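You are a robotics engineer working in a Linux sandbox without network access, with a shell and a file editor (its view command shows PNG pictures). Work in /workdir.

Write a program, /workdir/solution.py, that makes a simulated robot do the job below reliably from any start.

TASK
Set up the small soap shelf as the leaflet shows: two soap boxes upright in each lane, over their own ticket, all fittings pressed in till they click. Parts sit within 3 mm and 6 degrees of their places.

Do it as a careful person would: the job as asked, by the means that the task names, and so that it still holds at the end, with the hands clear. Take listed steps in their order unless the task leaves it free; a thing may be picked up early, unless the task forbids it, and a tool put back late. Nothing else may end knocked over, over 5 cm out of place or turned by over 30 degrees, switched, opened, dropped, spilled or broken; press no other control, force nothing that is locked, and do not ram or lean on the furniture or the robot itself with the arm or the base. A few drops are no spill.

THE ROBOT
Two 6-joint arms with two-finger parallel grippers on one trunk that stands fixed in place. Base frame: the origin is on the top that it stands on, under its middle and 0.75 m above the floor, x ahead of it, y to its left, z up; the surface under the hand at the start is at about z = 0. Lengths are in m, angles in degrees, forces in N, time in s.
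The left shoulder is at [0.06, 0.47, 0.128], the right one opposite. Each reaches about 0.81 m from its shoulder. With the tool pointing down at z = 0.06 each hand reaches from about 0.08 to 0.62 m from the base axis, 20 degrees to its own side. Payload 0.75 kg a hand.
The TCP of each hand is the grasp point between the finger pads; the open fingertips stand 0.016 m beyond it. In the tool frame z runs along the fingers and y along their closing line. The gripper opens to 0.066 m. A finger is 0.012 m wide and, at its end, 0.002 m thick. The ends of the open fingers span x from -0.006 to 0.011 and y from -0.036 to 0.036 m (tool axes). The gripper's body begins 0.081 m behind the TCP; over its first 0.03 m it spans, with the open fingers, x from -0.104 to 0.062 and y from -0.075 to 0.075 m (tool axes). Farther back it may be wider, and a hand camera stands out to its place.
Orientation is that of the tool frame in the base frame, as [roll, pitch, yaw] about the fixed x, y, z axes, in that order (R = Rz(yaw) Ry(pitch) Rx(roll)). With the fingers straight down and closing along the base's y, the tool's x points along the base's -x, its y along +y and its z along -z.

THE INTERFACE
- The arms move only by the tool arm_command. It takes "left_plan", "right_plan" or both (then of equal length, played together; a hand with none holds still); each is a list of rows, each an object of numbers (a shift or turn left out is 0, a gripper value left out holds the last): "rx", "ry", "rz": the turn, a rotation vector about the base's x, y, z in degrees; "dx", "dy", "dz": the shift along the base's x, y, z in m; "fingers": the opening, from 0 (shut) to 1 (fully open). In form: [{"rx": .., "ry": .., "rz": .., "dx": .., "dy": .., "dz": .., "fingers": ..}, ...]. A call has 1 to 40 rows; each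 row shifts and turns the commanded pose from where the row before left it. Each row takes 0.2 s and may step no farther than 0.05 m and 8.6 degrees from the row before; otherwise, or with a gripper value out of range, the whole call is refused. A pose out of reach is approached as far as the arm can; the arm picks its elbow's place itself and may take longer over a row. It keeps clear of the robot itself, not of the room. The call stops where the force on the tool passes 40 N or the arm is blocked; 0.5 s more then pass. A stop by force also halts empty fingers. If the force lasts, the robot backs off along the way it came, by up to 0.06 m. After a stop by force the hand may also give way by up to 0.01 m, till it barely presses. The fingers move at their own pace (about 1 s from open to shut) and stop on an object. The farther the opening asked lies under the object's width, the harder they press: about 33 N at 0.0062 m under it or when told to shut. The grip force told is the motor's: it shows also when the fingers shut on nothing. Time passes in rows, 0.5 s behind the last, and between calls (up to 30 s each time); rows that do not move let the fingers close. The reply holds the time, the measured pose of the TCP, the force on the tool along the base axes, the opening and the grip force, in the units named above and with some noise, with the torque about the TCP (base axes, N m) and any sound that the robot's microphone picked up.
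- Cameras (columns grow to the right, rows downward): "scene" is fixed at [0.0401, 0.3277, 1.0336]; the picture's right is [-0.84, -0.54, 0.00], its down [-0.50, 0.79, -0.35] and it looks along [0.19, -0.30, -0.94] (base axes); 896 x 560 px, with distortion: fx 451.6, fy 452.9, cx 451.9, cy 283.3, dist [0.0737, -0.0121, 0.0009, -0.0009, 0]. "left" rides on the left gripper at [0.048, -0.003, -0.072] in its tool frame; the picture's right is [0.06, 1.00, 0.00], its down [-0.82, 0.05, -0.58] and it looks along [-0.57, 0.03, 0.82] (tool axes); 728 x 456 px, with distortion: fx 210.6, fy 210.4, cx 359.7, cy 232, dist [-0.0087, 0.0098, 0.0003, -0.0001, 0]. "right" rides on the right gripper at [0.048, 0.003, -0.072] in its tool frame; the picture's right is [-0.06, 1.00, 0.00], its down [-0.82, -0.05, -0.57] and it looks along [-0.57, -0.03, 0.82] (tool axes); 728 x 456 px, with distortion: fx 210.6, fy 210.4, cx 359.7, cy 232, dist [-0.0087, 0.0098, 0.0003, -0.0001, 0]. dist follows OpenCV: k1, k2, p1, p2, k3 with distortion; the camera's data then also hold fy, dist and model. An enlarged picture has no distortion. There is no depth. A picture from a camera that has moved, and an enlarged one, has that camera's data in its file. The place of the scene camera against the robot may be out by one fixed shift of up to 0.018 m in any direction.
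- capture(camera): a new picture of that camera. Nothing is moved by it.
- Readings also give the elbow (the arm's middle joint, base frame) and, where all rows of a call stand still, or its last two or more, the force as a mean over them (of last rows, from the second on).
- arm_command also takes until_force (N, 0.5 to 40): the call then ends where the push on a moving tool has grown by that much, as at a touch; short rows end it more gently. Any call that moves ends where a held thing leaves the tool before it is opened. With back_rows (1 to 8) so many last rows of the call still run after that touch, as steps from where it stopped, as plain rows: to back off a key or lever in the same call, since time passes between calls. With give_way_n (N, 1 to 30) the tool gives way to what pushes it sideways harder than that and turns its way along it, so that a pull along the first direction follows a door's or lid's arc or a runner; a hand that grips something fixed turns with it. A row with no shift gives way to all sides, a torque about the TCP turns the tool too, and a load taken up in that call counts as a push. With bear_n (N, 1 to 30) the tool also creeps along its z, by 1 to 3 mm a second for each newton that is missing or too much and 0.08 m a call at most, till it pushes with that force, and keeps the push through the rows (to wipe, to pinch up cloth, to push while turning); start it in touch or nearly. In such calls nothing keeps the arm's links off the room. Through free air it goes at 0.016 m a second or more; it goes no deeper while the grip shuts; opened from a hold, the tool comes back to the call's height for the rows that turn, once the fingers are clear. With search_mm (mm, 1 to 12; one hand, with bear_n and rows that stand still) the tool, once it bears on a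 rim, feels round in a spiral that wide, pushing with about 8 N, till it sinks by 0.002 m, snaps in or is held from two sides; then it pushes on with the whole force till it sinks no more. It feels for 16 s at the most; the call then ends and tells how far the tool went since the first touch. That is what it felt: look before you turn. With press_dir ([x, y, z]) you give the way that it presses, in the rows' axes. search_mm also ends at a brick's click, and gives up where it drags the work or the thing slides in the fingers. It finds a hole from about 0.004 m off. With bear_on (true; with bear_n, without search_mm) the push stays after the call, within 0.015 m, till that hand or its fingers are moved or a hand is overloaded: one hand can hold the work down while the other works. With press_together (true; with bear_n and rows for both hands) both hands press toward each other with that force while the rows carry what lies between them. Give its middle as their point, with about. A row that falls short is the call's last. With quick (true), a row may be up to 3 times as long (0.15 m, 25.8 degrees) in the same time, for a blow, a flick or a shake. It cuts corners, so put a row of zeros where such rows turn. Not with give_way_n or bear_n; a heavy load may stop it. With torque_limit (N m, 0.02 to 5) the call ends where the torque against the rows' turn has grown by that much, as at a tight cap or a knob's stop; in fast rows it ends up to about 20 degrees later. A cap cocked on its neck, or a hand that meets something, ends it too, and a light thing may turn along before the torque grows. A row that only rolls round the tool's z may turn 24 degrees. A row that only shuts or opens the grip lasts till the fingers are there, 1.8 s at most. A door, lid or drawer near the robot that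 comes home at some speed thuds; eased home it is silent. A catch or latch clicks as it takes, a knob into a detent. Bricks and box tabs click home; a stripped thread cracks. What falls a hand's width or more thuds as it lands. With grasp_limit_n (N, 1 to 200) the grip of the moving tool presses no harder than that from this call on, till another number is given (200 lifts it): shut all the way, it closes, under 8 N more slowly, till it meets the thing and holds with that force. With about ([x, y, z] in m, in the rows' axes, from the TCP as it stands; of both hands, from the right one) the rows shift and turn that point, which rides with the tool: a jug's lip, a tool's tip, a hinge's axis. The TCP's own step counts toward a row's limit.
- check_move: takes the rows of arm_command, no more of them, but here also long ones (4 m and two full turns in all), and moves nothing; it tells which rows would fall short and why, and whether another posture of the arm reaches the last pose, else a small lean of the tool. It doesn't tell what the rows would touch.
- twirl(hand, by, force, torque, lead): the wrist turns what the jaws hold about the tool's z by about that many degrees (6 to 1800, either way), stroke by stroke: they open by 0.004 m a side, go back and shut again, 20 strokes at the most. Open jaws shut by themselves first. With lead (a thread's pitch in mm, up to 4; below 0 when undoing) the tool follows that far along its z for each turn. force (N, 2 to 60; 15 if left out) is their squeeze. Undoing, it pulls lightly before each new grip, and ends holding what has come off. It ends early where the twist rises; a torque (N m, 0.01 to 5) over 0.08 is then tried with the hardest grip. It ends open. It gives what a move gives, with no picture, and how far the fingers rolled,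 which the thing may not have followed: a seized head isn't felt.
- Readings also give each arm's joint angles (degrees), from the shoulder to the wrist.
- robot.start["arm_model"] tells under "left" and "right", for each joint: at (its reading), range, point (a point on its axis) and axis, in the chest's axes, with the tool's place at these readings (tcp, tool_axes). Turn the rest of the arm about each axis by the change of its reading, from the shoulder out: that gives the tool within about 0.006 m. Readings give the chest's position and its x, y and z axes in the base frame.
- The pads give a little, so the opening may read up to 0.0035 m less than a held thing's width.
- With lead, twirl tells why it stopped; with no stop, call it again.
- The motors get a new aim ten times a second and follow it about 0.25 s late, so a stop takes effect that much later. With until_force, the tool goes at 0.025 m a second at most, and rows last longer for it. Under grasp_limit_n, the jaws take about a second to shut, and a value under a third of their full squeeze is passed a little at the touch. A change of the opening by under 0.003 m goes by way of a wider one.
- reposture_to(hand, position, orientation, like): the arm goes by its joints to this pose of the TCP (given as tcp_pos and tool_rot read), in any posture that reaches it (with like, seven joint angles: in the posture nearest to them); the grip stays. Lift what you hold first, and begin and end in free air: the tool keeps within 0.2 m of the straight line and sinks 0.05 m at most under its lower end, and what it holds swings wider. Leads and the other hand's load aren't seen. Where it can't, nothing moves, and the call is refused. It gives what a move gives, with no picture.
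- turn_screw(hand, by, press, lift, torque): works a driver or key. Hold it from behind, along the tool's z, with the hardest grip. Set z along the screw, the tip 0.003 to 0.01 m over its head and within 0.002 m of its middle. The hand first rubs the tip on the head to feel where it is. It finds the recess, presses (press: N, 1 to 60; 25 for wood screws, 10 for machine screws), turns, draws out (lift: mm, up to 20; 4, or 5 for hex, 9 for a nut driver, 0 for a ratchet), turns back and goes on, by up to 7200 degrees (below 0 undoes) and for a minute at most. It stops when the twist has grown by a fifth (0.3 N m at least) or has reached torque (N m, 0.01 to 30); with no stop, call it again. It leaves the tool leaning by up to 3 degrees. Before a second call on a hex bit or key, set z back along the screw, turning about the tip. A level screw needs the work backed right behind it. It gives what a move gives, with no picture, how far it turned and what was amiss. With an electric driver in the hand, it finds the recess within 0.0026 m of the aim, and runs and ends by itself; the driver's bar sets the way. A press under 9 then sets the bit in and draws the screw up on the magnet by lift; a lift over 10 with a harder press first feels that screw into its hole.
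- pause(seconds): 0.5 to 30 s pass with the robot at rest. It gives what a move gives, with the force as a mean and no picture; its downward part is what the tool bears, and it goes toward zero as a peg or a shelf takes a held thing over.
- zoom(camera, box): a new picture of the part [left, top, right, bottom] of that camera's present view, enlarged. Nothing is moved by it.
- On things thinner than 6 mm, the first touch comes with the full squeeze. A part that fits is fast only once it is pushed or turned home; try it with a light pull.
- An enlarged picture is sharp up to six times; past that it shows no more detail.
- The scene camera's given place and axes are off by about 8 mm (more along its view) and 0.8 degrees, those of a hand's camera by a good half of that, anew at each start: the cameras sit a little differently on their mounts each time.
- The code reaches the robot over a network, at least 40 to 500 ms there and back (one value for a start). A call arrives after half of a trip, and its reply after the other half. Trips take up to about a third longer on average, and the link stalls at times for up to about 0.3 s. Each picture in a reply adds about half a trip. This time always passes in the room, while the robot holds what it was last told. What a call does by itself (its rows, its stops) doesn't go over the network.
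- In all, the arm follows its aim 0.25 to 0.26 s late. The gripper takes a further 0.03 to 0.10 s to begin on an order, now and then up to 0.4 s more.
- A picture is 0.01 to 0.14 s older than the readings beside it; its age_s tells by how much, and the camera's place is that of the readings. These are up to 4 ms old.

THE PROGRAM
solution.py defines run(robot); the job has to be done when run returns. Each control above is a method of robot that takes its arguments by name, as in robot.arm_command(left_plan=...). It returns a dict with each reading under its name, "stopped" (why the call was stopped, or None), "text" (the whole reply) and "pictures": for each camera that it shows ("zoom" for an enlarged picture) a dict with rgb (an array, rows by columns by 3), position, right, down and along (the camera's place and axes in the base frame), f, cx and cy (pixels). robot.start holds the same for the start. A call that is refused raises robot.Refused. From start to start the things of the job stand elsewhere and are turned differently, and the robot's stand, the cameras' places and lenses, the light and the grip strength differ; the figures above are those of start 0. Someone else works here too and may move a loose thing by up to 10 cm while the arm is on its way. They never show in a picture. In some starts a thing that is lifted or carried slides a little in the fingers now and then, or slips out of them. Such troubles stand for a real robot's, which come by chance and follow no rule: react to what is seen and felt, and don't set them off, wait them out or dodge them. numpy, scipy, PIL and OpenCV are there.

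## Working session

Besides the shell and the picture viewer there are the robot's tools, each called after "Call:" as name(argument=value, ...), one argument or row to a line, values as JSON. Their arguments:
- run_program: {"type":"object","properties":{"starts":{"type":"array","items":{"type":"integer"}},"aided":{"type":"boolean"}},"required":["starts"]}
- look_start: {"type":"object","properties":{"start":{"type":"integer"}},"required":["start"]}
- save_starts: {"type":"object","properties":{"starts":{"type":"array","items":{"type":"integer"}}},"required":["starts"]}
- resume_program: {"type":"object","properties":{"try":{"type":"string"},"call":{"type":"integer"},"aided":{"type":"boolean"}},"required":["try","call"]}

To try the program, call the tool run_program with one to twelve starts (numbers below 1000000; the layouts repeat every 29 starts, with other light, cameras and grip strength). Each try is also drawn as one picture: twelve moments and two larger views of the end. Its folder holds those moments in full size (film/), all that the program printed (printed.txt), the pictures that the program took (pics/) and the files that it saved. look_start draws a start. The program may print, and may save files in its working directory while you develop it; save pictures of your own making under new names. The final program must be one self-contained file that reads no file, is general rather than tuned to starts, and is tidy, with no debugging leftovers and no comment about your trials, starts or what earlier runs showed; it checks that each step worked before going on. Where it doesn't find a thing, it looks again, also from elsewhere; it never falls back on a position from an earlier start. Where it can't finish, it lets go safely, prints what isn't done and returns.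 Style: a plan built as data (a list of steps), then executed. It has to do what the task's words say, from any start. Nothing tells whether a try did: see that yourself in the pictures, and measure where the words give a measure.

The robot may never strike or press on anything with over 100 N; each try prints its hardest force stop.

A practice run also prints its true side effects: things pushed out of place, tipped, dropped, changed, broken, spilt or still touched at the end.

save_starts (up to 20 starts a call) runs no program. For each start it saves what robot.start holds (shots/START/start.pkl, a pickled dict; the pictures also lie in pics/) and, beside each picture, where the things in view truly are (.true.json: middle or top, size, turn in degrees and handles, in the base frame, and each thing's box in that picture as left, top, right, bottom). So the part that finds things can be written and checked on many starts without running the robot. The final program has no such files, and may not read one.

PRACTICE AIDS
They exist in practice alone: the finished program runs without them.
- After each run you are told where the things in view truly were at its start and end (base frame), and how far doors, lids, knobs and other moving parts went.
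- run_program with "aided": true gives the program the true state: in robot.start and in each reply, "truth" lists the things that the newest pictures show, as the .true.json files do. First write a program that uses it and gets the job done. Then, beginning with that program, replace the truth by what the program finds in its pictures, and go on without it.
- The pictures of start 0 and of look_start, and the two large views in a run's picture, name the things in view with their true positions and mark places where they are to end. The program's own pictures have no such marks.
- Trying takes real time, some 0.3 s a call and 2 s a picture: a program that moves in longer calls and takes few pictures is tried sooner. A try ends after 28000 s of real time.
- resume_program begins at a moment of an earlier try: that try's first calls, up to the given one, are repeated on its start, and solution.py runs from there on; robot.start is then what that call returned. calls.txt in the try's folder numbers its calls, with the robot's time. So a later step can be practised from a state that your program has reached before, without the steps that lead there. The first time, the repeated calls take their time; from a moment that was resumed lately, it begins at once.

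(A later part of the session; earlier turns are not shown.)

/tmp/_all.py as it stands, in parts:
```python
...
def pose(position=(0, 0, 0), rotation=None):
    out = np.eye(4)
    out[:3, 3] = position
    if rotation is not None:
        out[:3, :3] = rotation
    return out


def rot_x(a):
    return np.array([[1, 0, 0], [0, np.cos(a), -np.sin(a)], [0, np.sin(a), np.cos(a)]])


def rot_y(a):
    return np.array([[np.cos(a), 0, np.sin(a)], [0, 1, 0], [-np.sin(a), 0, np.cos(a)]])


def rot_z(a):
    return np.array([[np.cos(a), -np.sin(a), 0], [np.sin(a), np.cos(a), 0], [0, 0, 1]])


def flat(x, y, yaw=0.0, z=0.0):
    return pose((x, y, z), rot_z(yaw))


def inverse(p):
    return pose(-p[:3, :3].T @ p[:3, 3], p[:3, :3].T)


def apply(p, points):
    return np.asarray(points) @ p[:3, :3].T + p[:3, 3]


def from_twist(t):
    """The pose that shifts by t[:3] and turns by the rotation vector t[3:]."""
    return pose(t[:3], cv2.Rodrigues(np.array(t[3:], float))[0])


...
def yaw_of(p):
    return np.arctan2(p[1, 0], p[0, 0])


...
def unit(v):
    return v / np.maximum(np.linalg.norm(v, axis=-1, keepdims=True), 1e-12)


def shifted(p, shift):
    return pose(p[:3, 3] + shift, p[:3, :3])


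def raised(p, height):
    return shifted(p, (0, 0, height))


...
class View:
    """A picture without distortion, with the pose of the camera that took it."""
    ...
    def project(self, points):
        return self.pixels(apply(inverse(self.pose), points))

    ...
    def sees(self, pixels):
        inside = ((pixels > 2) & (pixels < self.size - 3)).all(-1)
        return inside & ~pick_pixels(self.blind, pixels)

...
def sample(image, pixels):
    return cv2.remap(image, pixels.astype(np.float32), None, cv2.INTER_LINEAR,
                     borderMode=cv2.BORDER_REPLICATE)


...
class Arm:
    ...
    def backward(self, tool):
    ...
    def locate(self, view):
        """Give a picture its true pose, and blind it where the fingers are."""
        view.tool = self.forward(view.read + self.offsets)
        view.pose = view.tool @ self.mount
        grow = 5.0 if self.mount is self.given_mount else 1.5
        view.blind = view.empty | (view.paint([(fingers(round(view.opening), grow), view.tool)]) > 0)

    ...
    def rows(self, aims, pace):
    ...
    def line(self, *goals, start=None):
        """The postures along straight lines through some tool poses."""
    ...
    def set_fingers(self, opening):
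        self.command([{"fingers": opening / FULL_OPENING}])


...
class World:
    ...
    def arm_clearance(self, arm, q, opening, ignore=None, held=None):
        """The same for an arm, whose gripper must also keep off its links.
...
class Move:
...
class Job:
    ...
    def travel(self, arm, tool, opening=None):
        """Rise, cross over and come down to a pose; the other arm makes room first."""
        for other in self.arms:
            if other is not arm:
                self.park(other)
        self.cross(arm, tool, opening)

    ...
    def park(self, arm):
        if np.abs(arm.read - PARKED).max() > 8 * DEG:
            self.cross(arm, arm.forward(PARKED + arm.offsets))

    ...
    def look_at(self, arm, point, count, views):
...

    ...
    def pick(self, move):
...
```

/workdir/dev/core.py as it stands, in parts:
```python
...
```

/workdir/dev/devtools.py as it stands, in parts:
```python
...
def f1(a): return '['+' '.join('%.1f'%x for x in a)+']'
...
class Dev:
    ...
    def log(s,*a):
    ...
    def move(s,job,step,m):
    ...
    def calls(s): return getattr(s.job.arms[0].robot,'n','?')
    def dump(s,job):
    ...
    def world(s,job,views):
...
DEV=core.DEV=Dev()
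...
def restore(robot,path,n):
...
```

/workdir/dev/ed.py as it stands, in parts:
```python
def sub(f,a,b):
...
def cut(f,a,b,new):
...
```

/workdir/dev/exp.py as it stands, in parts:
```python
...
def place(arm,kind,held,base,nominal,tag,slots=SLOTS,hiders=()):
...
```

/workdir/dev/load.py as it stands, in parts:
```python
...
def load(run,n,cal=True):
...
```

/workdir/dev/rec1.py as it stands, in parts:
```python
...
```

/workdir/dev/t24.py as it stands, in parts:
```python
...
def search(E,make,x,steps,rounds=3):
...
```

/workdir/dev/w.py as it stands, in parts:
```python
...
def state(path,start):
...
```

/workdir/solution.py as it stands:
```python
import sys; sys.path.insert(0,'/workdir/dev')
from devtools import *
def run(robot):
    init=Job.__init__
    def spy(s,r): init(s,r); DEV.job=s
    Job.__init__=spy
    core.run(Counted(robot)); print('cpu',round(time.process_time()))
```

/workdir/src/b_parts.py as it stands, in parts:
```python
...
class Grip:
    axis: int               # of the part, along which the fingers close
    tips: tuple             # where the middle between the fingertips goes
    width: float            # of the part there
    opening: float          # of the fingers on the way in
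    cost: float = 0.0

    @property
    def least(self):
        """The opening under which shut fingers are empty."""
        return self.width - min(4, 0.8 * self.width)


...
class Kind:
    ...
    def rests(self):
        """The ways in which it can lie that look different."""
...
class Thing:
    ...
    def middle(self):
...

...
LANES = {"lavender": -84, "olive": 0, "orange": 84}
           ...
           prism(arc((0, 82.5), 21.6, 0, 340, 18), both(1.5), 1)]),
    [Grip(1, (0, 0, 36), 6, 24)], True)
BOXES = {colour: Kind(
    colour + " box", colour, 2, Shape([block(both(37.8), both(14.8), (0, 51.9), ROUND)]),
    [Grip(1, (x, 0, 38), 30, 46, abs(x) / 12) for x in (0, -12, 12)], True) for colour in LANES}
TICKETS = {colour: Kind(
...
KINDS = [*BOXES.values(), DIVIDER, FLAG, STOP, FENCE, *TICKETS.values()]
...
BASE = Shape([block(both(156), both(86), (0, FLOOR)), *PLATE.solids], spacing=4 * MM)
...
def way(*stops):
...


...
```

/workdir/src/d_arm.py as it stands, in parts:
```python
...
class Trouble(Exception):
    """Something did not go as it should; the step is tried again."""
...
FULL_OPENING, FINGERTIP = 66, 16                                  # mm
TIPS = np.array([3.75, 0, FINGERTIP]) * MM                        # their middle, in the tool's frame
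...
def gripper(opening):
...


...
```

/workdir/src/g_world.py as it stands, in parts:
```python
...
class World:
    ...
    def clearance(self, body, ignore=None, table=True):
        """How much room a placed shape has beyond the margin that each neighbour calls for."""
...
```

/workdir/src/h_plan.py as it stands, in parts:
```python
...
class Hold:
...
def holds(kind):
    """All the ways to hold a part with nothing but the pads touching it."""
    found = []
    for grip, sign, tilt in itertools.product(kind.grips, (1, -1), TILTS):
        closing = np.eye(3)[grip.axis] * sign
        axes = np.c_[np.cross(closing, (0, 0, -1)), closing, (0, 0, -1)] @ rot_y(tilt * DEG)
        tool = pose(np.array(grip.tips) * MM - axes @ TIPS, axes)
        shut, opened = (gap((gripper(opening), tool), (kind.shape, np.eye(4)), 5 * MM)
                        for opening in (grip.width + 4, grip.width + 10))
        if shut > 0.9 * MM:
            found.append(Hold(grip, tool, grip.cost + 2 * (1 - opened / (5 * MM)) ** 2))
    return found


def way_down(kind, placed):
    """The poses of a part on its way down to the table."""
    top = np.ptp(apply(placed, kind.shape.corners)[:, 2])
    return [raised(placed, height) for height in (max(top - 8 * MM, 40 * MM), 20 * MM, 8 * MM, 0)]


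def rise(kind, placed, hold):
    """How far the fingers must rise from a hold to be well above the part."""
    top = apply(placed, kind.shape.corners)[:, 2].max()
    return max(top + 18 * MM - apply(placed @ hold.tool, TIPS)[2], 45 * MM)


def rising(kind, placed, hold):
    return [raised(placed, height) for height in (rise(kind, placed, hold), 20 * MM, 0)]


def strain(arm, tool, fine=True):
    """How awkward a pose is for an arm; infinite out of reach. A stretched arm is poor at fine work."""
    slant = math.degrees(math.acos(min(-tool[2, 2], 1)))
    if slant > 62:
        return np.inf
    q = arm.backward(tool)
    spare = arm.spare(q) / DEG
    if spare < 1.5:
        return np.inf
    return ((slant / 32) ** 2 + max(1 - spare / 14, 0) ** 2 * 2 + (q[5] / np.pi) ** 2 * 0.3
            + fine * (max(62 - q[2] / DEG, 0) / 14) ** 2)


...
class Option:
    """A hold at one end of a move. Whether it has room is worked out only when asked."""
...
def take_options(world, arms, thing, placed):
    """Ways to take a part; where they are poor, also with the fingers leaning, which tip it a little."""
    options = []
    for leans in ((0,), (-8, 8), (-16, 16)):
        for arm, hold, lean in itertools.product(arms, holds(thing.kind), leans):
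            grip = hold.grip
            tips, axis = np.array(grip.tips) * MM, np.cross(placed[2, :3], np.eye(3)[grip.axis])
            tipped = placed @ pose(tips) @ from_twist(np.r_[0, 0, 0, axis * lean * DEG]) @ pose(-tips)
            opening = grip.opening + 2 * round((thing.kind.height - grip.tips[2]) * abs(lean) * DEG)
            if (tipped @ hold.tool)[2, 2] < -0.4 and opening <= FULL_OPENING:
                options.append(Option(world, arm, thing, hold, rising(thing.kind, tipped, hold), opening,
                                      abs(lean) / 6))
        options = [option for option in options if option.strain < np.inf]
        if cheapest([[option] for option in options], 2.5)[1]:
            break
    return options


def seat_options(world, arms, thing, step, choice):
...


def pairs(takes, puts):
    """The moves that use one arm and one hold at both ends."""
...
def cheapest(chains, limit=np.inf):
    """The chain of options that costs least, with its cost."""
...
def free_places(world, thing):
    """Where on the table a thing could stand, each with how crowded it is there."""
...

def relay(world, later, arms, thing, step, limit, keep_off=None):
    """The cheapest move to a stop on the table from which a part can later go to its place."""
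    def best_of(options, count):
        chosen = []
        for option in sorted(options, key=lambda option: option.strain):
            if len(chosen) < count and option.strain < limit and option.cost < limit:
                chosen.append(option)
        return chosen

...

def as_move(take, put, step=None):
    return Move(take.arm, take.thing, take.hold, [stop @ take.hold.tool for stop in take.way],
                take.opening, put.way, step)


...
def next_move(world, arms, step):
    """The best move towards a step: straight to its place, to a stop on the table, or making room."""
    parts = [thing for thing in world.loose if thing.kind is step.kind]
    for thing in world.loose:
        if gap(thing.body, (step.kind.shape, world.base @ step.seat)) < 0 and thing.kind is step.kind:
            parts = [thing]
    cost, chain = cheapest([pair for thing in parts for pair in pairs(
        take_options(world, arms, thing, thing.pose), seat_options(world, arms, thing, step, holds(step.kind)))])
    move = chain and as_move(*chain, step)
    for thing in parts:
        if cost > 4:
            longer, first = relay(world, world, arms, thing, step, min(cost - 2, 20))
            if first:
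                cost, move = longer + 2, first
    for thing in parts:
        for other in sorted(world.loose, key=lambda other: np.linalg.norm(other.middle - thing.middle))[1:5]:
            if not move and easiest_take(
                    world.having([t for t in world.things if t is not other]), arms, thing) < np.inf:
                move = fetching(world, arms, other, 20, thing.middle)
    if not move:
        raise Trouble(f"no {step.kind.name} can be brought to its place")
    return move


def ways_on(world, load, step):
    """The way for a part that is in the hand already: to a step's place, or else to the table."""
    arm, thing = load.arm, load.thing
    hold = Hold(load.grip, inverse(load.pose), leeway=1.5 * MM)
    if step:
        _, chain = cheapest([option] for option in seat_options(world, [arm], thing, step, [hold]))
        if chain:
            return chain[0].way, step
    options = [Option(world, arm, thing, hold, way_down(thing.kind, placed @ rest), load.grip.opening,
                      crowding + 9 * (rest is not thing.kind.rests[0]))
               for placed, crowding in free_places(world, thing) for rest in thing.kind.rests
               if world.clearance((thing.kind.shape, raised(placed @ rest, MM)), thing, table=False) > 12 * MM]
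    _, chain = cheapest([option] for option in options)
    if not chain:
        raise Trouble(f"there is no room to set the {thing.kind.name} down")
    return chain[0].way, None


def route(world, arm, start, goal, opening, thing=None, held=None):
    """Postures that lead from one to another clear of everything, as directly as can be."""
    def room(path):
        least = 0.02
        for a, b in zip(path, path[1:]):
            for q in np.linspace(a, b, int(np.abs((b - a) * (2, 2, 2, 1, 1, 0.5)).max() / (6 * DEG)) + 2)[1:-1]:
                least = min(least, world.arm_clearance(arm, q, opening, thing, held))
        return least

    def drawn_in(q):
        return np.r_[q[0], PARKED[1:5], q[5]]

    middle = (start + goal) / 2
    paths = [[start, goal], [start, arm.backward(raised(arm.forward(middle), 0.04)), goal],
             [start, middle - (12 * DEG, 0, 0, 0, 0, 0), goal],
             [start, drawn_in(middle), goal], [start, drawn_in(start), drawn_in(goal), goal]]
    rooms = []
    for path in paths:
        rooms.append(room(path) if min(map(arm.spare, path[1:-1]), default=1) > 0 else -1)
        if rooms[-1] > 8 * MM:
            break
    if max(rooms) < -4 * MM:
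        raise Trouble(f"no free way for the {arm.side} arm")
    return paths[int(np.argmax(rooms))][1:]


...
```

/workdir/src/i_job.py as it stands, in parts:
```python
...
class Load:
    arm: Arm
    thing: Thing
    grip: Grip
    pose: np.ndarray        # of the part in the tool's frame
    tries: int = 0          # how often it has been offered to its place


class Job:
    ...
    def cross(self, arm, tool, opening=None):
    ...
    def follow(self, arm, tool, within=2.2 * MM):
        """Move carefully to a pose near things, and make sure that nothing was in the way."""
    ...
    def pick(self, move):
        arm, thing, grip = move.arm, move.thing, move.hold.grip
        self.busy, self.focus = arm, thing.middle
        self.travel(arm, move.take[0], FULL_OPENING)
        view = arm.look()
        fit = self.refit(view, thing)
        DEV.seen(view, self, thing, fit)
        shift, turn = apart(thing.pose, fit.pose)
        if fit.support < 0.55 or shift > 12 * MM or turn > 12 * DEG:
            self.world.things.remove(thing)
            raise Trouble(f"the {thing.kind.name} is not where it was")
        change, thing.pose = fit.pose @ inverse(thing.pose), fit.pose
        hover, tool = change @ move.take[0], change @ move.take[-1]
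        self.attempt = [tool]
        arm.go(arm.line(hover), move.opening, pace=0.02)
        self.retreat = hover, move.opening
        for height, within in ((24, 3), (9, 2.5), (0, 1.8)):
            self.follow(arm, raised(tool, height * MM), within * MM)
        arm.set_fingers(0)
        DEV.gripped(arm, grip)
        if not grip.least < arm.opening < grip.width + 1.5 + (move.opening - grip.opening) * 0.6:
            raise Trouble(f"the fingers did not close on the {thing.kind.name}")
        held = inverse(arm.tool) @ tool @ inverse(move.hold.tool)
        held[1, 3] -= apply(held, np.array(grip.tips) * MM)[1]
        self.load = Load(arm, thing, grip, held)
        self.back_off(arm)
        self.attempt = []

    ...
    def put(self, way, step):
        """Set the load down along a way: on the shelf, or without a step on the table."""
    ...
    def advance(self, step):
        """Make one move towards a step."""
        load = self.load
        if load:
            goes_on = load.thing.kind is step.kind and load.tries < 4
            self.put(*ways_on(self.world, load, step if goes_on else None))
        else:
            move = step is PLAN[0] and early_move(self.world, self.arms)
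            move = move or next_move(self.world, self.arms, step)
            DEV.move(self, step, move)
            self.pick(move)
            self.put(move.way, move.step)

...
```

View /workdir/dev/m.png

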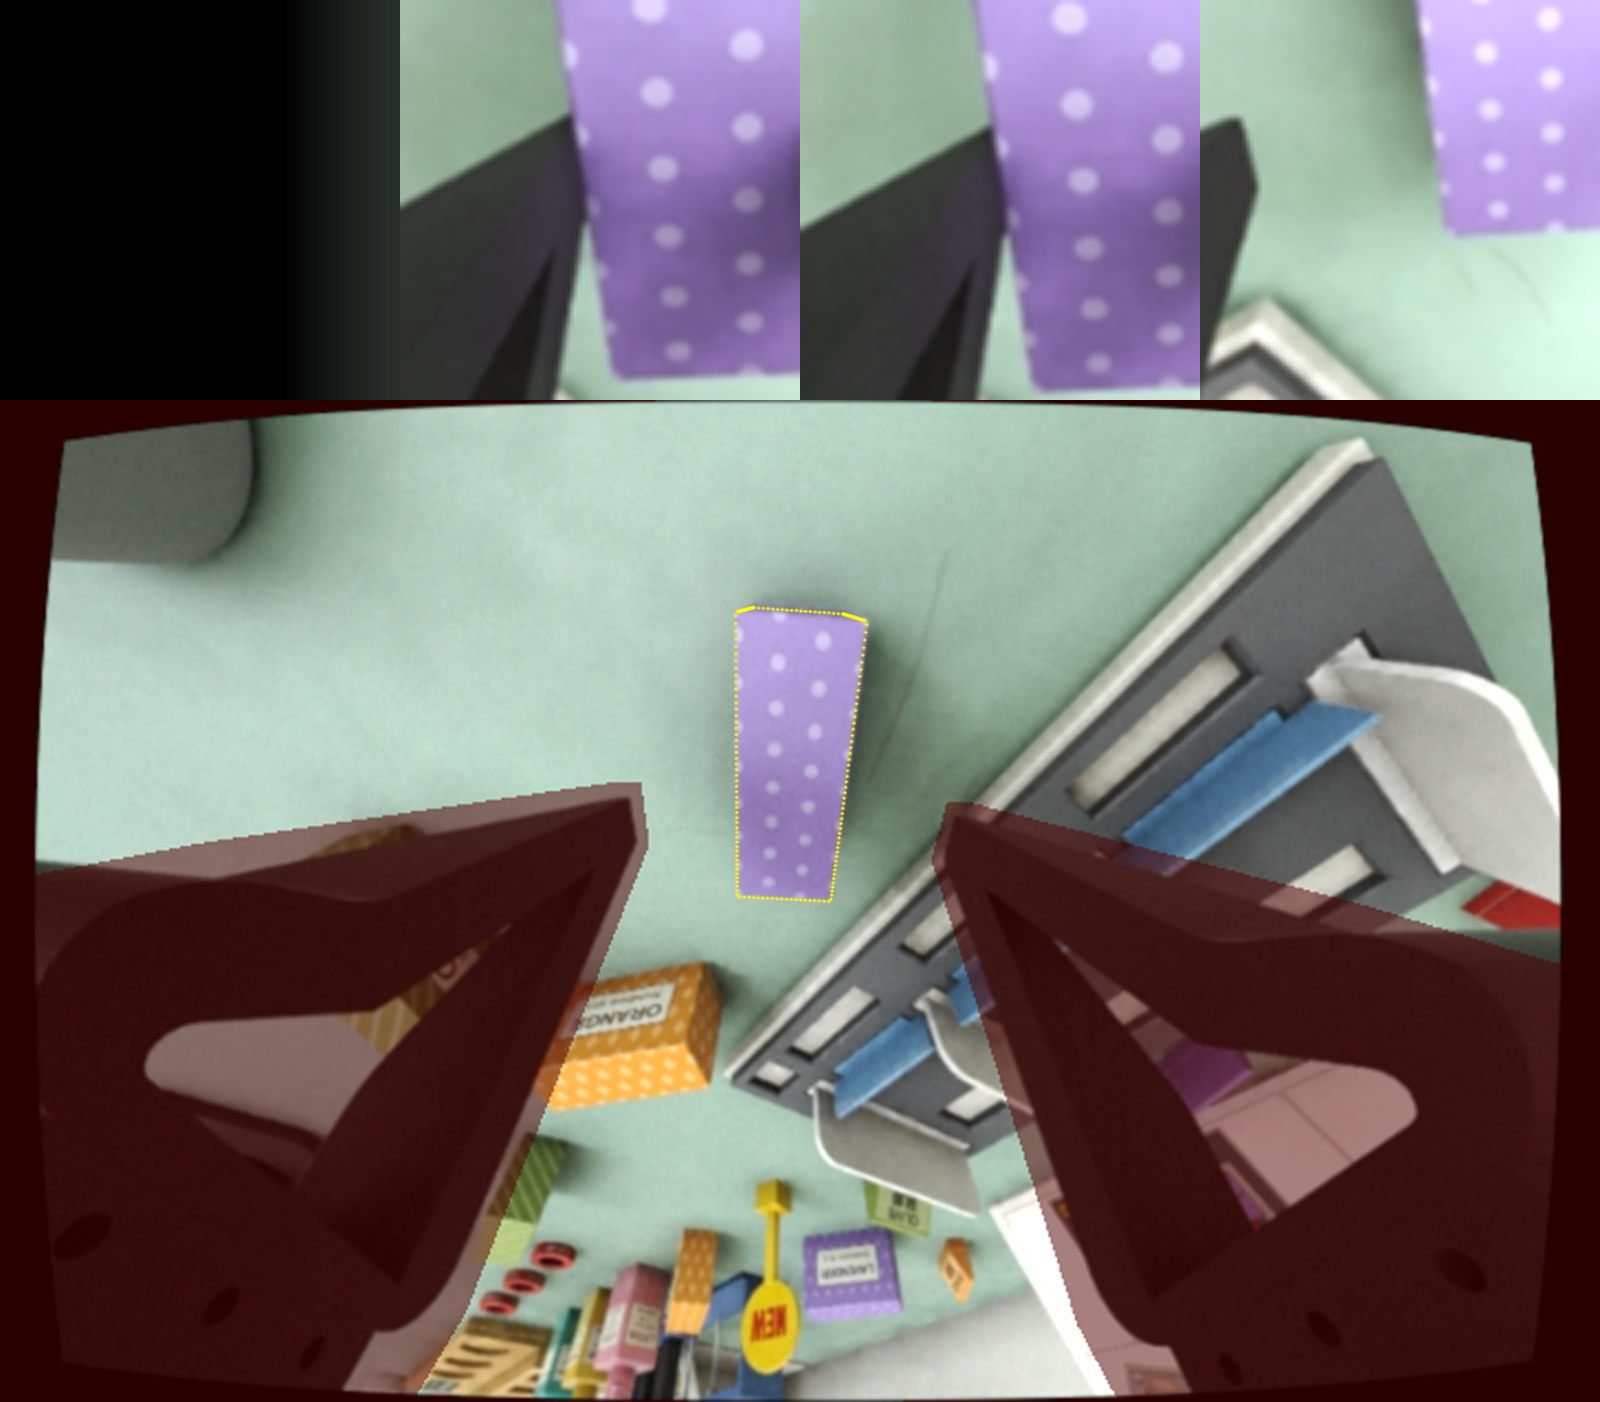

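```bash
cd /workdir/dev; cat > t39.py <<'E'
from w import *
def views_of(run,job,sel):
    out=[]
    for f in sorted(glob.glob(run+'/pics/*.json')):
        b=os.path.basename(f)
        if 'scene' in b or 'true' in b or not sel(int(b[:3])): continue
        a=job.arms['right' in b]; v=View(pic(f[:-5]),a.gains); v.read=a.backward(v.pose@inverse(a.given_mount)); v.arm=a; v.opening=66; v.name=b; a.locate(v); out.append(v)
    return out
def face(v,p,side):
    x,z=np.meshgrid(np.arange(-42,42,.5)*-side,np.arange(56,-4,-.5)); pts=np.stack([x,x*0+15*side,z],-1)*MM
    return sample(v.rgb,v.project(apply(p,pts)))
if __name__=='__main__':
    run='/workdir/runs/019_start16'; job=state('../runs/019_start16/state81.pkl',16); V=views_of(run,job,lambda n:0<n<105); rows=[]
    print([v.name for v in V][-3:])
    for t in job.world.things:
        if 'box' in t.kind.name:
            c=[]
            for v in V:
                e=apply(inverse(t.pose),v.pose[:3,3])-(0,0,.026); d=np.linalg.norm(e)
                if v.sees(v.project(t.middle)): c.append((abs(e[1])/d**3,v,np.sign(e[1])))
            c.sort(key=lambda c:-c[0]); rows.append(np.hstack([face(v,t.pose,s) for _,v,s in c[:8]]))
    cv2.imwrite('m.png',np.clip(np.vstack(rows)*1.3,0,255).astype('u1')[:,:,::-1])
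E
python3 t39.py; tail -3 ../runs/019_start16/calls.txt; ls ../runs/019_start16/pics | tail -4
```

```text
['098_right.json', '100_right.json', '103_right.json']
433 882.0 s arm_command
434 882.8 s arm_command
435 887.4 s arm_command
479_right.json
479_right.png
481_right.json
481_right.png
```

View /workdir/dev/m.png

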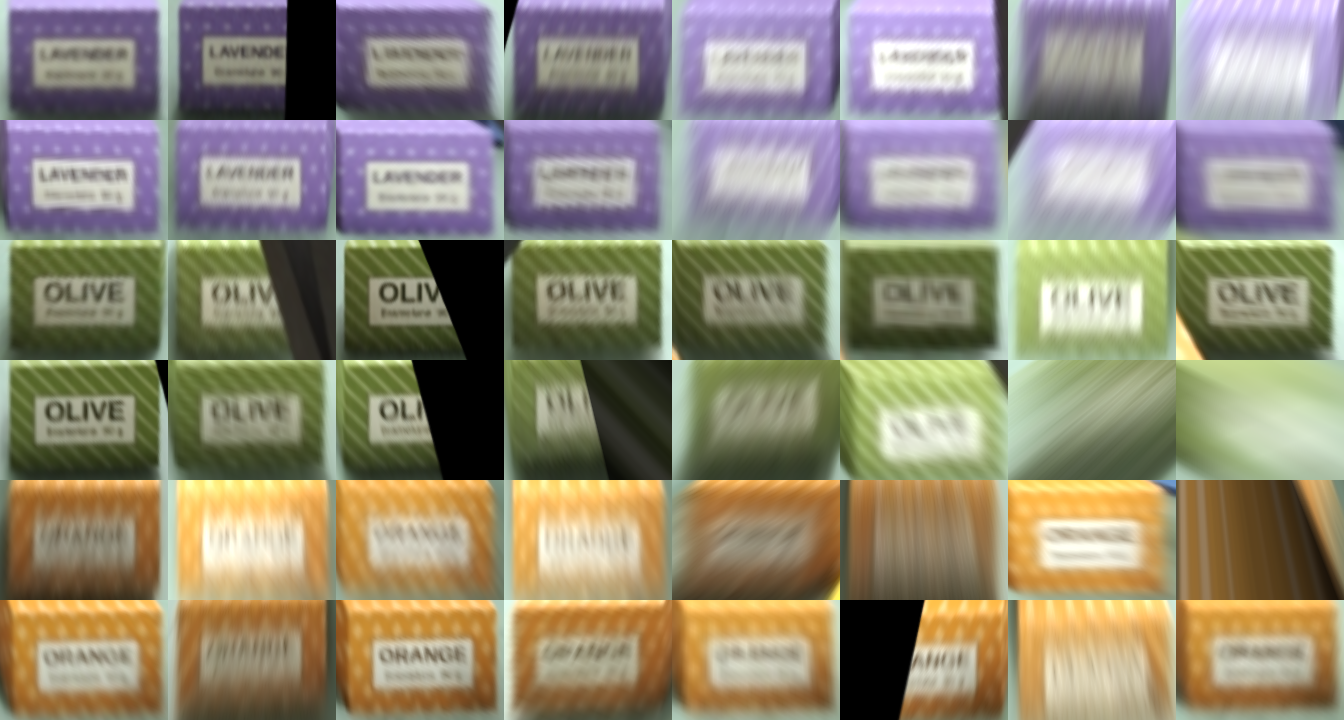

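```bash
cd /workdir/dev; cat > t40.py <<'E'
import re,glob,sys,numpy as np
g=lambda l:[np.array(x.split(),float) for x in re.findall(r'\[(.*?)\]',l)]
by={}
for run in sorted(glob.glob(sys.argv[1])):
    L=open(run+'/log.txt').read().split('\n')
    for i,l in enumerate(L):
        if l.startswith('#'): h=l
        if l.endswith('released'):
            j=i-1
            while not L[j].startswith('    at'): j-=1
            d=g(l)[0]-g(L[j])[0]; k=re.search(r'the (.*?) at',h)[1].split()[-1]+(' relay' if 'RELAY' in h else '')
            by.setdefault(k,[]).append(d)
            if np.abs(d).max()>2: print(run[-11:],h[:90],d.round(1),g(L[j])[2])
for k,d in by.items(): d=np.array(d); print(k,len(d),d.mean(0).round(2),d.std(0).round(2))
E
python3 t40.py '../runs/019_*'; grep -c pop ../runs/019_*/log.txt; python3 fin.py ../runs/019_*
```

```text
019_start16 #8 call 213 t=424 the front fence at 84, -36 mm on the base left final from [565.4 315.3 1 [-0.2  0.9  3. ] [-1.3 -1.1  9.7]
019_start17 #20 call 480 t=902 the orange box at 84, 13.5 mm on the base right final from [372.1 -234. [ 0.2 -0.5 -3. ] [-6.   6.8  7.9]
019_start17 #27 call 619 t=1186 the olive ticket at 0, -64.7 mm on the base right final from [246.6 -1 [ 0.2 -1.1 -2.2] [-6.3  4.3  9.8]
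019_start17 #28 call 641 t=1214 the orange ticket at 84, -64.7 mm on the base left final from [450.5 2 [2.2 1.3 4.6] [-5.3 -0.2  7.5]
divider 16 [-0.16  0.02  0.03] [0.53 0.31 0.33]
divider relay 5 [0.32 0.14 0.26] [0.64 0.21 0.54]
fence 12 [-0.06  0.02  0.38] [0.25 0.37 0.82]
box 21 [ 0.13 -0.13  0.  ] [0.51 0.42 0.69]
box relay 8 [ 0.01 -0.12 -0.19] [0.18 0.31 0.42]
stop 9 [-0.14 -0.11 -0.14] [0.38 0.49 0.49]
stop relay 5 [-0.36 -0.14  0.18] [0.55 0.33 0.12]
ticket 9 [0.37 0.01 0.36] [0.74 0.73 1.67]
flag 2 [-0.4  -0.35  0.65] [0.2  0.25 0.75]
fence relay 1 [ 0.5 -0.3  0.5] [0. 0. 0.]
../runs/019_start16/log.txt:0
../runs/019_start17/log.txt:0
../runs/019_start8/log.txt:0
../runs/019_start9/log.txt:0
/019_start16 boxes [0.6 -0.9 0.1]1 [-1.3 -0.4 0.1]1 [-1.3 2.2 0.1]0 | odd [(3, 435, '[-0.7 1.8 0.0]', 1, 0), (6, 435, '[0.4 1.5 0.5]', 0, 0)] unseen [4, 10, 11, 12, 13, 14, 15, 16, 17, 18]
/019_start17 boxes [-1.0 0.6 0.1]0 [0.0 -0.4 0.1]0 [-1.0 1.6 0.1]0 [-1.0 0.5 0.1]0 [1.0 -0.5 0.1]0 [2.0 0.5 0.1]0 | odd [] unseen [6, 14, 17, 18]
s/019_start8 boxes [1.5 0.3 0.1]0 [-0.3 0.6 0.1]0 [-1.0 0.8 0.1]0 [1.7 -0.7 0.1]0 [-0.1 -0.5 0.1]0 [0.3 1.7 0.1]0 | odd [] unseen [6, 13, 17, 18]
s/019_start9 boxes [1.3 -0.5 0.1]0 [0.3 -0.4 0.1]0 [0.4 0.6 0.1]-1 [0.4 0.4 0.1]0 [0.5 -0.5 0.1]0 [1.5 -0.5 0.1]1 | odd [] unseen [4, 15, 17, 18]
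```

```bash
cd /workdir/dev; cp -r ../src /tmp/src_019; cat > /tmp/e3.py <<'E'
import sys; sys.path.insert(0,'/workdir/dev')
from ed import *
B,C,D,G,H,J='src/b_parts.py','src/c_vision.py','src/d_arm.py','src/g_world.py','src/h_plan.py','src/i_job.py'
sub(B,'''    cost: float = 0.0

    @property
    def least''','''    cost: float = 0.0
    along: tuple = (0, 0, -1)       # how the fingers point, give or take a tilt

    @property
    def least''')
sub(B,'''    [Grip(1, (0, 0, 36), 6, 24)], True)''','''    [Grip(1, (0, 0, 36), 6, 24), Grip(0, (0, 0, 30), 7.8, 26, 1)], True)''')
sub(B,'''    [Grip(1, (x, 0, 38), 30, 46, abs(x) / 12) for x in (0, -12, 12)], True) for colour in LANES}''',
'''    [*(Grip(1, (x, 0, z), 30, 46, abs(x) / 12 + (z - 30) / 20) for x in (0, -12, 12) for z in (30, 38)),
     Grip(1, (0, 0, 22), 30, 46, 0, (0, 0, 1)),
     *(Grip(2, (0, 0, 26), 52, 66, 0, (0, y, 0)) for y in (-1, 1))], True) for colour in LANES}''')
sub(H,'np.c_[np.cross(closing, (0, 0, -1)), closing, (0, 0, -1)]','np.c_[np.cross(closing, grip.along), closing, grip.along]')
sub(H,'''def way_down(kind, placed):''','''def suits(hold, rest):
    """Whether a hold comes from above, and clear of the table, when the part lies like this."""
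    tool = rest @ hold.tool
    return tool[2, 2] < -0.55 and apply(tool, gripper(hold.grip.opening).corners)[:, 2].min() > 2 * MM


@functools.lru_cache(None)
def stages(kind):
    """The ways to lie from which a part can be stood up: each with the number of moves that this
    takes, and the holds for the first of them."""
    found, left, useful = [(kind.shape.rests[0], 0, [])], kind.shape.rests[1:], []
    for moves in (1, 2):
        useful = [hold for hold in holds(kind) if any(suits(hold, rest) for rest, *_ in found)]
        for rest in left:
            if onward := [hold for hold in useful if suits(hold, rest)]:
                found.append((rest, moves, onward))
        left = [rest for rest in left if not any(rest is stage[0] for stage in found)]
    return found


def way_down(kind, placed):''')
sub(H,'''    found, left, useful = [(kind.shape.rests[0], 0, [])], kind.shape.rests[1:], []''','''    found, left = [(kind.shape.rests[0], 0, [])], kind.shape.rests[1:]''')
cut(H,'def rise(kind, placed, hold):','def strain(','''def rise(kind, placed, hold):
    """How far the fingers must rise from a hold to be well above the part."""
    top = apply(placed, kind.shape.corners)[:, 2].max()
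    return max(top + 18 * MM - apply(placed @ hold.tool, TIPS)[2], 45 * MM)


def rising(kind, placed, hold, up=(0, 0, 1)):
    return [shifted(placed, np.multiply(up, far)) for far in (rise(kind, placed, hold) / up[2], 20 * MM, 0)]


''')
cut(H,'            grip = hold.grip\n            tips, axis','        options = [option for option in options if option.strain','''            grip = hold.grip
            tips, axis = np.array(grip.tips) * MM, np.cross(placed[2, :3], np.eye(3)[grip.axis])
            tipped = placed @ pose(tips) @ from_twist(np.r_[0, 0, 0, axis * lean * DEG]) @ pose(-tips)
            opening = grip.opening + 2 * round((top - apply(placed, tips)[2]) / MM * abs(lean) * DEG)
            up = unit((0, 0, 1) - placed[:3, grip.axis] * placed[2, grip.axis])
            if (tipped @ hold.tool)[2, 2] < -0.4 and up[2] > 0.6 and opening <= FULL_OPENING:
                options.append(Option(world, arm, thing, hold, rising(thing.kind, tipped, hold, up), opening,
                                      abs(lean) / 6))
''')
sub(H,'''    options = []
    for leans in''','''    options, top = [], apply(placed, thing.kind.shape.corners)[:, 2].max()
    for leans in''')
cut(H,'def relay(world','def as_move','''def best_of(options, count, limit):
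    chosen = []
    for option in sorted(options, key=lambda option: option.strain):
        if len(chosen) < count and option.strain < limit and option.cost < limit:
            chosen.append(option)
    return chosen


def stop_over(world, later, thing, takes, rest, onward, limit, keep_off):
    """The cheapest move to the table after which one of the onward holds can take the part later on."""
    ranked = []
    for spot, crowding in free_places(world, thing) if takes and onward else ():
        if keep_off is None or np.linalg.norm(spot[:3, 3] - keep_off) > 0.17:
            placed = spot @ rest
            first = min(take.cost + strain(take.arm, placed @ take.hold.tool) for take in takes)
            if first < limit:
                second = min(cost + strain(arm, placed @ hold.tool) for arm, hold, cost in onward)
                ranked.append((crowding + first + second, crowding, placed))
    best = (limit, None)
    for rank, (bound, crowding, placed) in enumerate(sorted(ranked, key=lambda item: item[0])[:600]):
        if bound >= best[0] - 0.3 or (best[1] and rank > 60):
            break
        if world.clearance((thing.kind.shape, raised(placed, MM)), thing, table=False) < 12 * MM:
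            continue
        down = way_down(thing.kind, placed)
        first, chain = cheapest(pairs(takes, [
            Option(world, take.arm, thing, take.hold, down, take.hold.grip.opening, crowding)
            for take in takes]), best[0])
        if chain:
            second, goes_on = cheapest(
                ([Option(later, arm, thing, hold, rising(thing.kind, placed, hold), hold.grip.opening, cost)]
                 for arm, hold, cost in onward), best[0] - first)
            if goes_on:
                best = (first + second, as_move(*chain))
    return best


def relay(world, later, arms, thing, step, limit, keep_off=None):
    """The cheapest move to a stop on the table from which a part can later go to its place.

    A fallen part that cannot be stood up at once is turned part of the way."""
    takes, best = take_options(world, arms, thing, thing.pose), (limit, None)
    for rest, moves, choice in stages(thing.kind)[:1 if thing.upright else None]:
        if moves:
            onward = [(arm, hold, 5 * moves) for arm in arms for hold in choice]
        else:
            onward = [(arm, put.hold, put.cost) for arm in arms for put in best_of(
                seat_options(later, [arm], thing, step, holds(thing.kind)), 5, limit)]
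        fitting = best_of([take for take in takes if suits(take.hold, rest)], 14, limit)
        best = min(best, stop_over(world, later, thing, fitting, rest, onward, best[0], keep_off),
                   key=lambda found: found[0])
    return best


''')
cut(H,'    parts = [thing for thing in world.loose if thing.kind is step.kind]\n','    move = chain and as_move','''    parts = [thing for thing in world.loose if thing.kind is step.kind]
    parts = [thing for thing in parts if gap(thing.body, (BASE, world.base)) < 3 * MM
             or thing.middle[2] > 0.055 or not thing.upright] or parts
    cost, chain = cheapest([pair for thing in parts if thing.upright for pair in pairs(
        take_options(world, arms, thing, thing.pose), seat_options(world, arms, thing, step, holds(step.kind)))])
''')
cut(H,'def ways_on(world','def route','''def ways_on(world, load, step):
    """The way for a part that is in the hand already: to a step's place, or else to the table."""
    arm, thing = load.arm, load.thing
    hold = Hold(load.grip, inverse(load.pose), leeway=1.5 * MM)
    if step:
        _, chain = cheapest([option] for option in seat_options(world, [arm], thing, step, [hold]))
        if chain:
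            return chain[0].way, step
    places = [(spot @ rest, crowding + 5 * moves) for rest, moves, _ in stages(thing.kind) if suits(hold, rest)
              for spot, crowding in free_places(world, thing)]
    _, chain = cheapest(
        [Option(world, arm, thing, hold, way_down(thing.kind, placed), load.grip.opening, cost)]
        for placed, cost in places + load.stop_over
        if world.clearance((thing.kind.shape, raised(placed, MM)), thing, table=False) > 12 * MM)
    if not chain:
        raise Trouble(f"there is no room to set the {thing.kind.name} down")
    return chain[0].way, None


''')
sub(J,'''    tries: int = 0          # how often''','''    stop_over: list         # the place on the table that it is bound for, if any, with what that is worth
    tries: int = 0          # how often''')
sub(J,'self.load = Load(arm, thing, grip, held)','self.load = Load(arm, thing, grip, held, [] if move.step else [(move.way[-1], -2)])')
sub(J,'''            self.follow(arm, raised(tool, height * MM), within * MM)''','''            self.follow(arm, shifted(tool, up * height * MM), within * MM)''')
sub(J,'''        self.retreat = hover, move.opening
''','''        self.retreat, up = (hover, move.opening), unit((move.take[1] - move.take[2])[:3, 3])
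''')
sub(J,'goes_on = load.thing.kind is step.kind and load.tries < 4','goes_on = load.thing.kind is step.kind and not load.stop_over and load.tries < 4')
E
python3 /tmp/e3.py; python3 -c "
from devtools import *
for k in KINDS[2:]:
    print(k.name,len(k.shape.rests),[(f1(r[2,:3]),m,len(o)) for r,m,o in stages(k)], 'not:',[f1(r[2,:3]) for r in k.shape.rests if not any(r is s[0] for s in stages(k))])
"
```

```text
orange box 6 [('[0.0 0.0 1.0]', 0, 0), ('[1.0 0.0 0.0]', 1, 24), ('[-1.0 0.0 0.0]', 1, 24), ('[-0.0 1.0 -0.0]', 2, 6), ('[-0.0 -1.0 0.0]', 2, 6), ('[0.0 0.0 -1.0]', 2, 8)] not: []
divider 3 [('[0.0 0.0 1.0]', 0, 0)] not: ['[1.0 -0.0 -0.1]', '[-1.0 -0.0 -0.1]']
flag 5 [('[0.0 0.0 1.0]', 0, 0), ('[1.0 -0.0 0.1]', 1, 5), ('[-1.0 -0.0 0.1]', 1, 5), ('[0.0 1.0 -0.1]', 1, 2), ('[-0.0 -1.0 -0.1]', 1, 2)] not: []
back stop 5 [('[0.0 0.0 1.0]', 0, 0), ('[1.0 0.0 0.0]', 1, 7), ('[-0.0 1.0 -0.0]', 1, 7), ('[-1.0 -0.0 -0.0]', 1, 7)] not: ['[-0.0 -1.0 -0.0]']
front fence 3 [('[0.0 0.0 1.0]', 0, 0)] not: ['[-0.0 1.0 -0.3]', '[0.0 -1.0 -0.3]']
lavender ticket 5 [('[0.0 0.0 1.0]', 0, 0), ('[-0.0 -1.0 -0.0]', 1, 2)] not: ['[1.0 0.0 0.0]', '[-1.0 -0.0 -0.0]', '[-0.0 0.9 -0.4]']
olive ticket 5 [('[0.0 0.0 1.0]', 0, 0), ('[-0.0 -1.0 -0.0]', 1, 2)] not: ['[1.0 0.0 0.0]', '[-1.0 -0.0 -0.0]', '[-0.0 0.9 -0.4]']
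orange ticket 5 [('[0.0 0.0 1.0]', 0, 0), ('[-0.0 -1.0 -0.0]', 1, 2)] not: ['[1.0 0.0 0.0]', '[-1.0 -0.0 -0.0]', '[-0.0 0.9 -0.4]']
```

```bash
cd /workdir; grep -E "^#" runs/019_start9/log.txt | cut -c1-150 | sed -n 7,18p; cat > dev/drops.py <<'E'
import sys; sys.path.insert(0,'/workdir/dev')
from devtools import *
def keep(views,name):
    pickle.dump(dict(truth=DEV.truth,views=[dict(side=v.arm.side,read=v.read,opening=v.opening,rgb=cv2.imencode('.png',np.uint8(np.clip(v.rgb,0,255)))[1],focal=v.focal,centre=v.centre,empty=np.packbits(v.empty)) for v in views]),open(name,'wb'))
def drop(job,thing,target):
    W=job.world; best=None
    for take in sorted(take_options(W,job.arms,thing,thing.pose),key=lambda o:o.strain):
        for turn in(0,np.pi):
            t=target@flat(0,0,turn); s=take.strain+strain(take.arm,t@take.hold.tool)
            if s<(best[0] if best else 99) and take.cost<99 and W.arm_clearance(take.arm,take.arm.backward(t@take.hold.tool),66,thing)>0: best=(s,take,t)
    _,take,t=best; arm=take.arm
    m=Move(arm,thing,take.hold,[s@take.hold.tool for s in take.way],take.opening,[t]); DEV.move(job,PLAN[7],m); job.pick(m)
    tool=t@inverse(job.load.pose); job.travel(arm,raised(tool,.02)); arm.go(arm.line(tool),pace=.01); arm.set_fingers(66); job.load=None; W.things.remove(thing)
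    arm.go(arm.line(raised(tool,.06)),pace=.02); DEV.dump(job); n=DEV.calls()
    views=[]; job.look_at(arm,t[:3,3],4,views); keep(views,f'drop{n}.pkl')
def at(x,y,z,yaw=0,rx=0,ry=0): return pose((x,y,z),rot_z(yaw*DEG)@rot_x(rx*DEG)@rot_y(ry*DEG))@pose((0,0,-.026))
def run(robot):
    job=restore(robot,'/workdir/runs/019_start9/stateN.pkl'.replace('N',str(N)),N); W=job.world; b=W.base; by=yaw_of(b)/DEG
    box=lambda x,y:min(W.loose,key=lambda t:np.linalg.norm(t.middle[:2]-(x,y)))
    drop(job,box(.495,-.062),at(.42,-.30,.05,30,52))
    drop(job,box(.122,-.251),at(.20,-.37,.045,100,0,78))
    drop(job,box(.344,-.149),at(*apply(b,(.165,0,0))[:2],.065,by+10,25))
    drop(job,box(.148,-.034),at(*apply(b,(-.03,.02,0))[:2],.12,by+25,20))
    t=box(.247,-.103); drop(job,box(.269,-.253),at(*apply(t.pose,(0,.028,0))[:2],.09,yaw_of(t.pose)/DEG+10,-25))
    for a in job.arms: job.park(a)
    DEV.dump(job)
E
```

```text
#7 call 182 t=449 the front fence at 84, -36 mm on the base left final from [396.6 632.5 13.5] tips (0, 0, 11) slant 10/10
#8 call 199 t=234 the lavender box at -84, -18.6 mm on the base right RELAY to [260.0 -20.0 0.0] from [123.2 -250.0 25.9] tips (0, 0, 38) slant 5/5
#9 call 217 t=494 the lavender box at -84, -18.6 mm on the base left final from [260.0 -20.0 25.9] tips (0, 0, 38) slant 0/0
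#10 call 238 t=531 the olive box at 0, -18.6 mm on the base right RELAY to [140.0 100.0 0.0] from [271.6 -250.6 25.9] tips (0, 0, 38) slant 10/10
#11 call 256 t=575 the olive box at 0, -18.6 mm on the base left final from [140.0 100.0 25.9] tips (0, 0, 38) slant 0/0
#12 call 277 t=650 the orange box at 84, -18.6 mm on the base left final from [150.1 -33.0 25.9] tips (0, 0, 38) slant 0/0
#13 call 298 t=614 the lavender box at -84, 13.5 mm on the base right RELAY to [140.0 -60.0 0.0] from [346.8 -146.9 25.9] tips (0, 0, 38) slant 0/0
#14 call 316 t=695 the lavender box at -84, 13.5 mm on the base left final from [140.0 -60.0 25.9] tips (0, 0, 38) slant 0/12
#15 call 338 t=733 the olive box at 0, 13.5 mm on the base right RELAY to [140.0 140.0 0.0] from [497.5 -59.2 26.0] tips (0, 0, 38) slant 20/20
#16 call 357 t=779 the olive box at 0, 13.5 mm on the base left final from [140.0 140.0 25.9] tips (0, 0, 38) slant 0/12
#17 call 384 t=866 the orange box at 84, 13.5 mm on the base left final from [249.1 -101.9 25.9] tips (0, 0, 38) slant 20/23
#18 call 412 t=921 the back stop at -84, 44.4 mm on the base left final from [358.4 360.8 28.0] tips (0, 7.5, 29) slant 0/0
```

```bash
cd /workdir; (cat dev/drops.py; echo "N=199") > solution.py
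```

```text
(no output)
```

Call:
resume_program(
  try="019_start9",
  call=199,
  aided=true,
)

```text
start 9: the program crashed; ended at 487 s after 0 calls; force stops 0; side effects: none; picture: runs/020_start9/film.png
truly, at the start (base frame, m): slotted shelf base middle [0.394, 0.167, 0.011], turned -88.0 degrees; lavender soap box middle [0.122, -0.251, 0.026], turned 34.0 degrees; lavender soap box middle [0.344, -0.149, 0.026], turned 178.0 degrees; olive soap box middle [0.269, -0.253, 0.026], turned 44.0 degrees; olive soap box middle [0.495, -0.062, 0.026], turned -119.0 degrees; orange soap box middle [0.148, -0.034, 0.026], turned -137.0 degrees; orange soap box middle [0.247, -0.103, 0.026], turned -10.0 degrees; lane divider middle [0.236, 0.381, 0.023], turned 166.0 degrees; lane divider middle [0.217, 0.151, 0.023], turned -9.0 degrees; lane divider middle [0.336, 0.451, 0.023], turned 104.0 degrees; lane divider middle [0.513, 0.49, 0.023], turned 14.0 degrees; front fence middle [0.446, 0.388, 0.014], turned -59.0 degrees; back stop middle [0.359, 0.359, 0.028], turned -5.0 degrees; lavender price ticket middle [0.517, 0.287, 0.016], turned -101.0 degrees; front fence middle [0.399, 0.63, 0.014], turned 100.0 degrees; back stop middle [0.597, 0.614, 0.028], turned -20.0 degrees
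truly, at the end (base frame, m): slotted shelf base middle [0.394, 0.167, 0.011], turned -88.0 degrees; lavender soap box middle [0.122, -0.251, 0.026], turned 34.0 degrees; lavender soap box middle [0.344, -0.149, 0.026], turned 178.0 degrees; olive soap box middle [0.269, -0.253, 0.026], turned 44.0 degrees; olive soap box middle [0.495, -0.062, 0.026], turned -119.0 degrees; orange soap box middle [0.148, -0.034, 0.026], turned -137.0 degrees; orange soap box middle [0.247, -0.103, 0.026], turned -10.0 degrees; lane divider middle [0.406, 0.21, 0.037], turned -88.0 degrees; lane divider middle [0.409, 0.126, 0.037], turned 92.0 degrees; lane divider middle [0.403, 0.294, 0.037], turned 92.0 degrees; lane divider middle [0.413, 0.042, 0.037], turned 92.0 degrees; front fence middle [0.358, 0.166, 0.028], turned 92.0 degrees; back stop middle [0.359, 0.359, 0.028], turned -5.0 degrees; lavender price ticket middle [0.517, 0.287, 0.016], turned -101.0 degrees; front fence middle [0.361, 0.082, 0.028], turned 92.0 degrees; back stop middle [0.597, 0.614, 0.028], turned -20.0 degrees
Traceback (most recent call last):
  File "solution.py", line 20, in run
    drop(job,box(.495,-.062),at(.42,-.30,.05,30,52))
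    ~~~~^^^^^^^^^^^^^^^^^^^^^^^^^^^^^^^^^^^^^^^^^^^^
  File "solution.py", line 11, in drop
    _,take,t=best; arm=take.arm
    ^^^^^^^^
TypeError: cannot unpack non-iterable NoneType object
```

```bash
cd /workdir; sed -i 's/at(.42,-.30,.05,30,52)/at(.42,-.30,.055,30,40)/' dev/drops.py; cat > /tmp/x.py <<'E'
import sys; sys.path.insert(0,'/workdir/dev')
from w import *
import drops
job=state('/workdir/runs/019_start9/state199.pkl',9)
def drop(job,thing,target):
    W=job.world; best=None
    for take in sorted(take_options(W,job.arms,thing,thing.pose),key=lambda o:o.strain):
        for turn in(0,np.pi):
            t=target@flat(0,0,turn); s=take.strain+strain(take.arm,t@take.hold.tool)
            if s<(best[0] if best else 99) and take.cost<99 and W.arm_clearance(take.arm,take.arm.backward(t@take.hold.tool),66,thing)>0: best=(s,take,t)
    print(best and (best[0],best[1].arm.side,best[1].hold.grip)); W.things.remove(thing)
drops.drop=drop; drops.restore=lambda *a:job; drops.N=199; job.park=lambda a:0; DEV.dump=lambda j:0
drops.run(None)
E
python3 /tmp/x.py
```

```text
None
(np.float64(3.1967774669509392), 'right', Grip(axis=1, tips=(0, 0, 30), width=30, opening=46, cost=0.0, along=(0, 0, -1)))
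(np.float64(0.6444781012166256), 'right', Grip(axis=1, tips=(0, 0, 30), width=30, opening=46, cost=0.0, along=(0, 0, -1)))
(np.float64(0.42032237849877996), 'left', Grip(axis=1, tips=(0, 0, 30), width=30, opening=46, cost=0.0, along=(0, 0, -1)))
(np.float64(0.6241702880458031), 'right', Grip(axis=1, tips=(0, 0, 30), width=30, opening=46, cost=0.0, along=(0, 0, -1)))
```

```bash
cd /workdir; sed -i 's/at(.42,-.30,.055,30,40)/at(.33,-.33,.06,120,42)/' dev/drops.py; python3 /tmp/x.py; (cat dev/drops.py; echo "N=199") > solution.py
```

```text
(np.float64(3.232632279211468), 'right', Grip(axis=1, tips=(-12, 0, 30), width=30, opening=46, cost=1.0, along=(0, 0, -1)))
(np.float64(3.1967774669509392), 'right', Grip(axis=1, tips=(0, 0, 30), width=30, opening=46, cost=0.0, along=(0, 0, -1)))
(np.float64(0.6444781012166256), 'right', Grip(axis=1, tips=(0, 0, 30), width=30, opening=46, cost=0.0, along=(0, 0, -1)))
(np.float64(0.42032237849877996), 'left', Grip(axis=1, tips=(0, 0, 30), width=30, opening=46, cost=0.0, along=(0, 0, -1)))
(np.float64(0.6241702880458031), 'right', Grip(axis=1, tips=(0, 0, 30), width=30, opening=46, cost=0.0, along=(0, 0, -1)))
```

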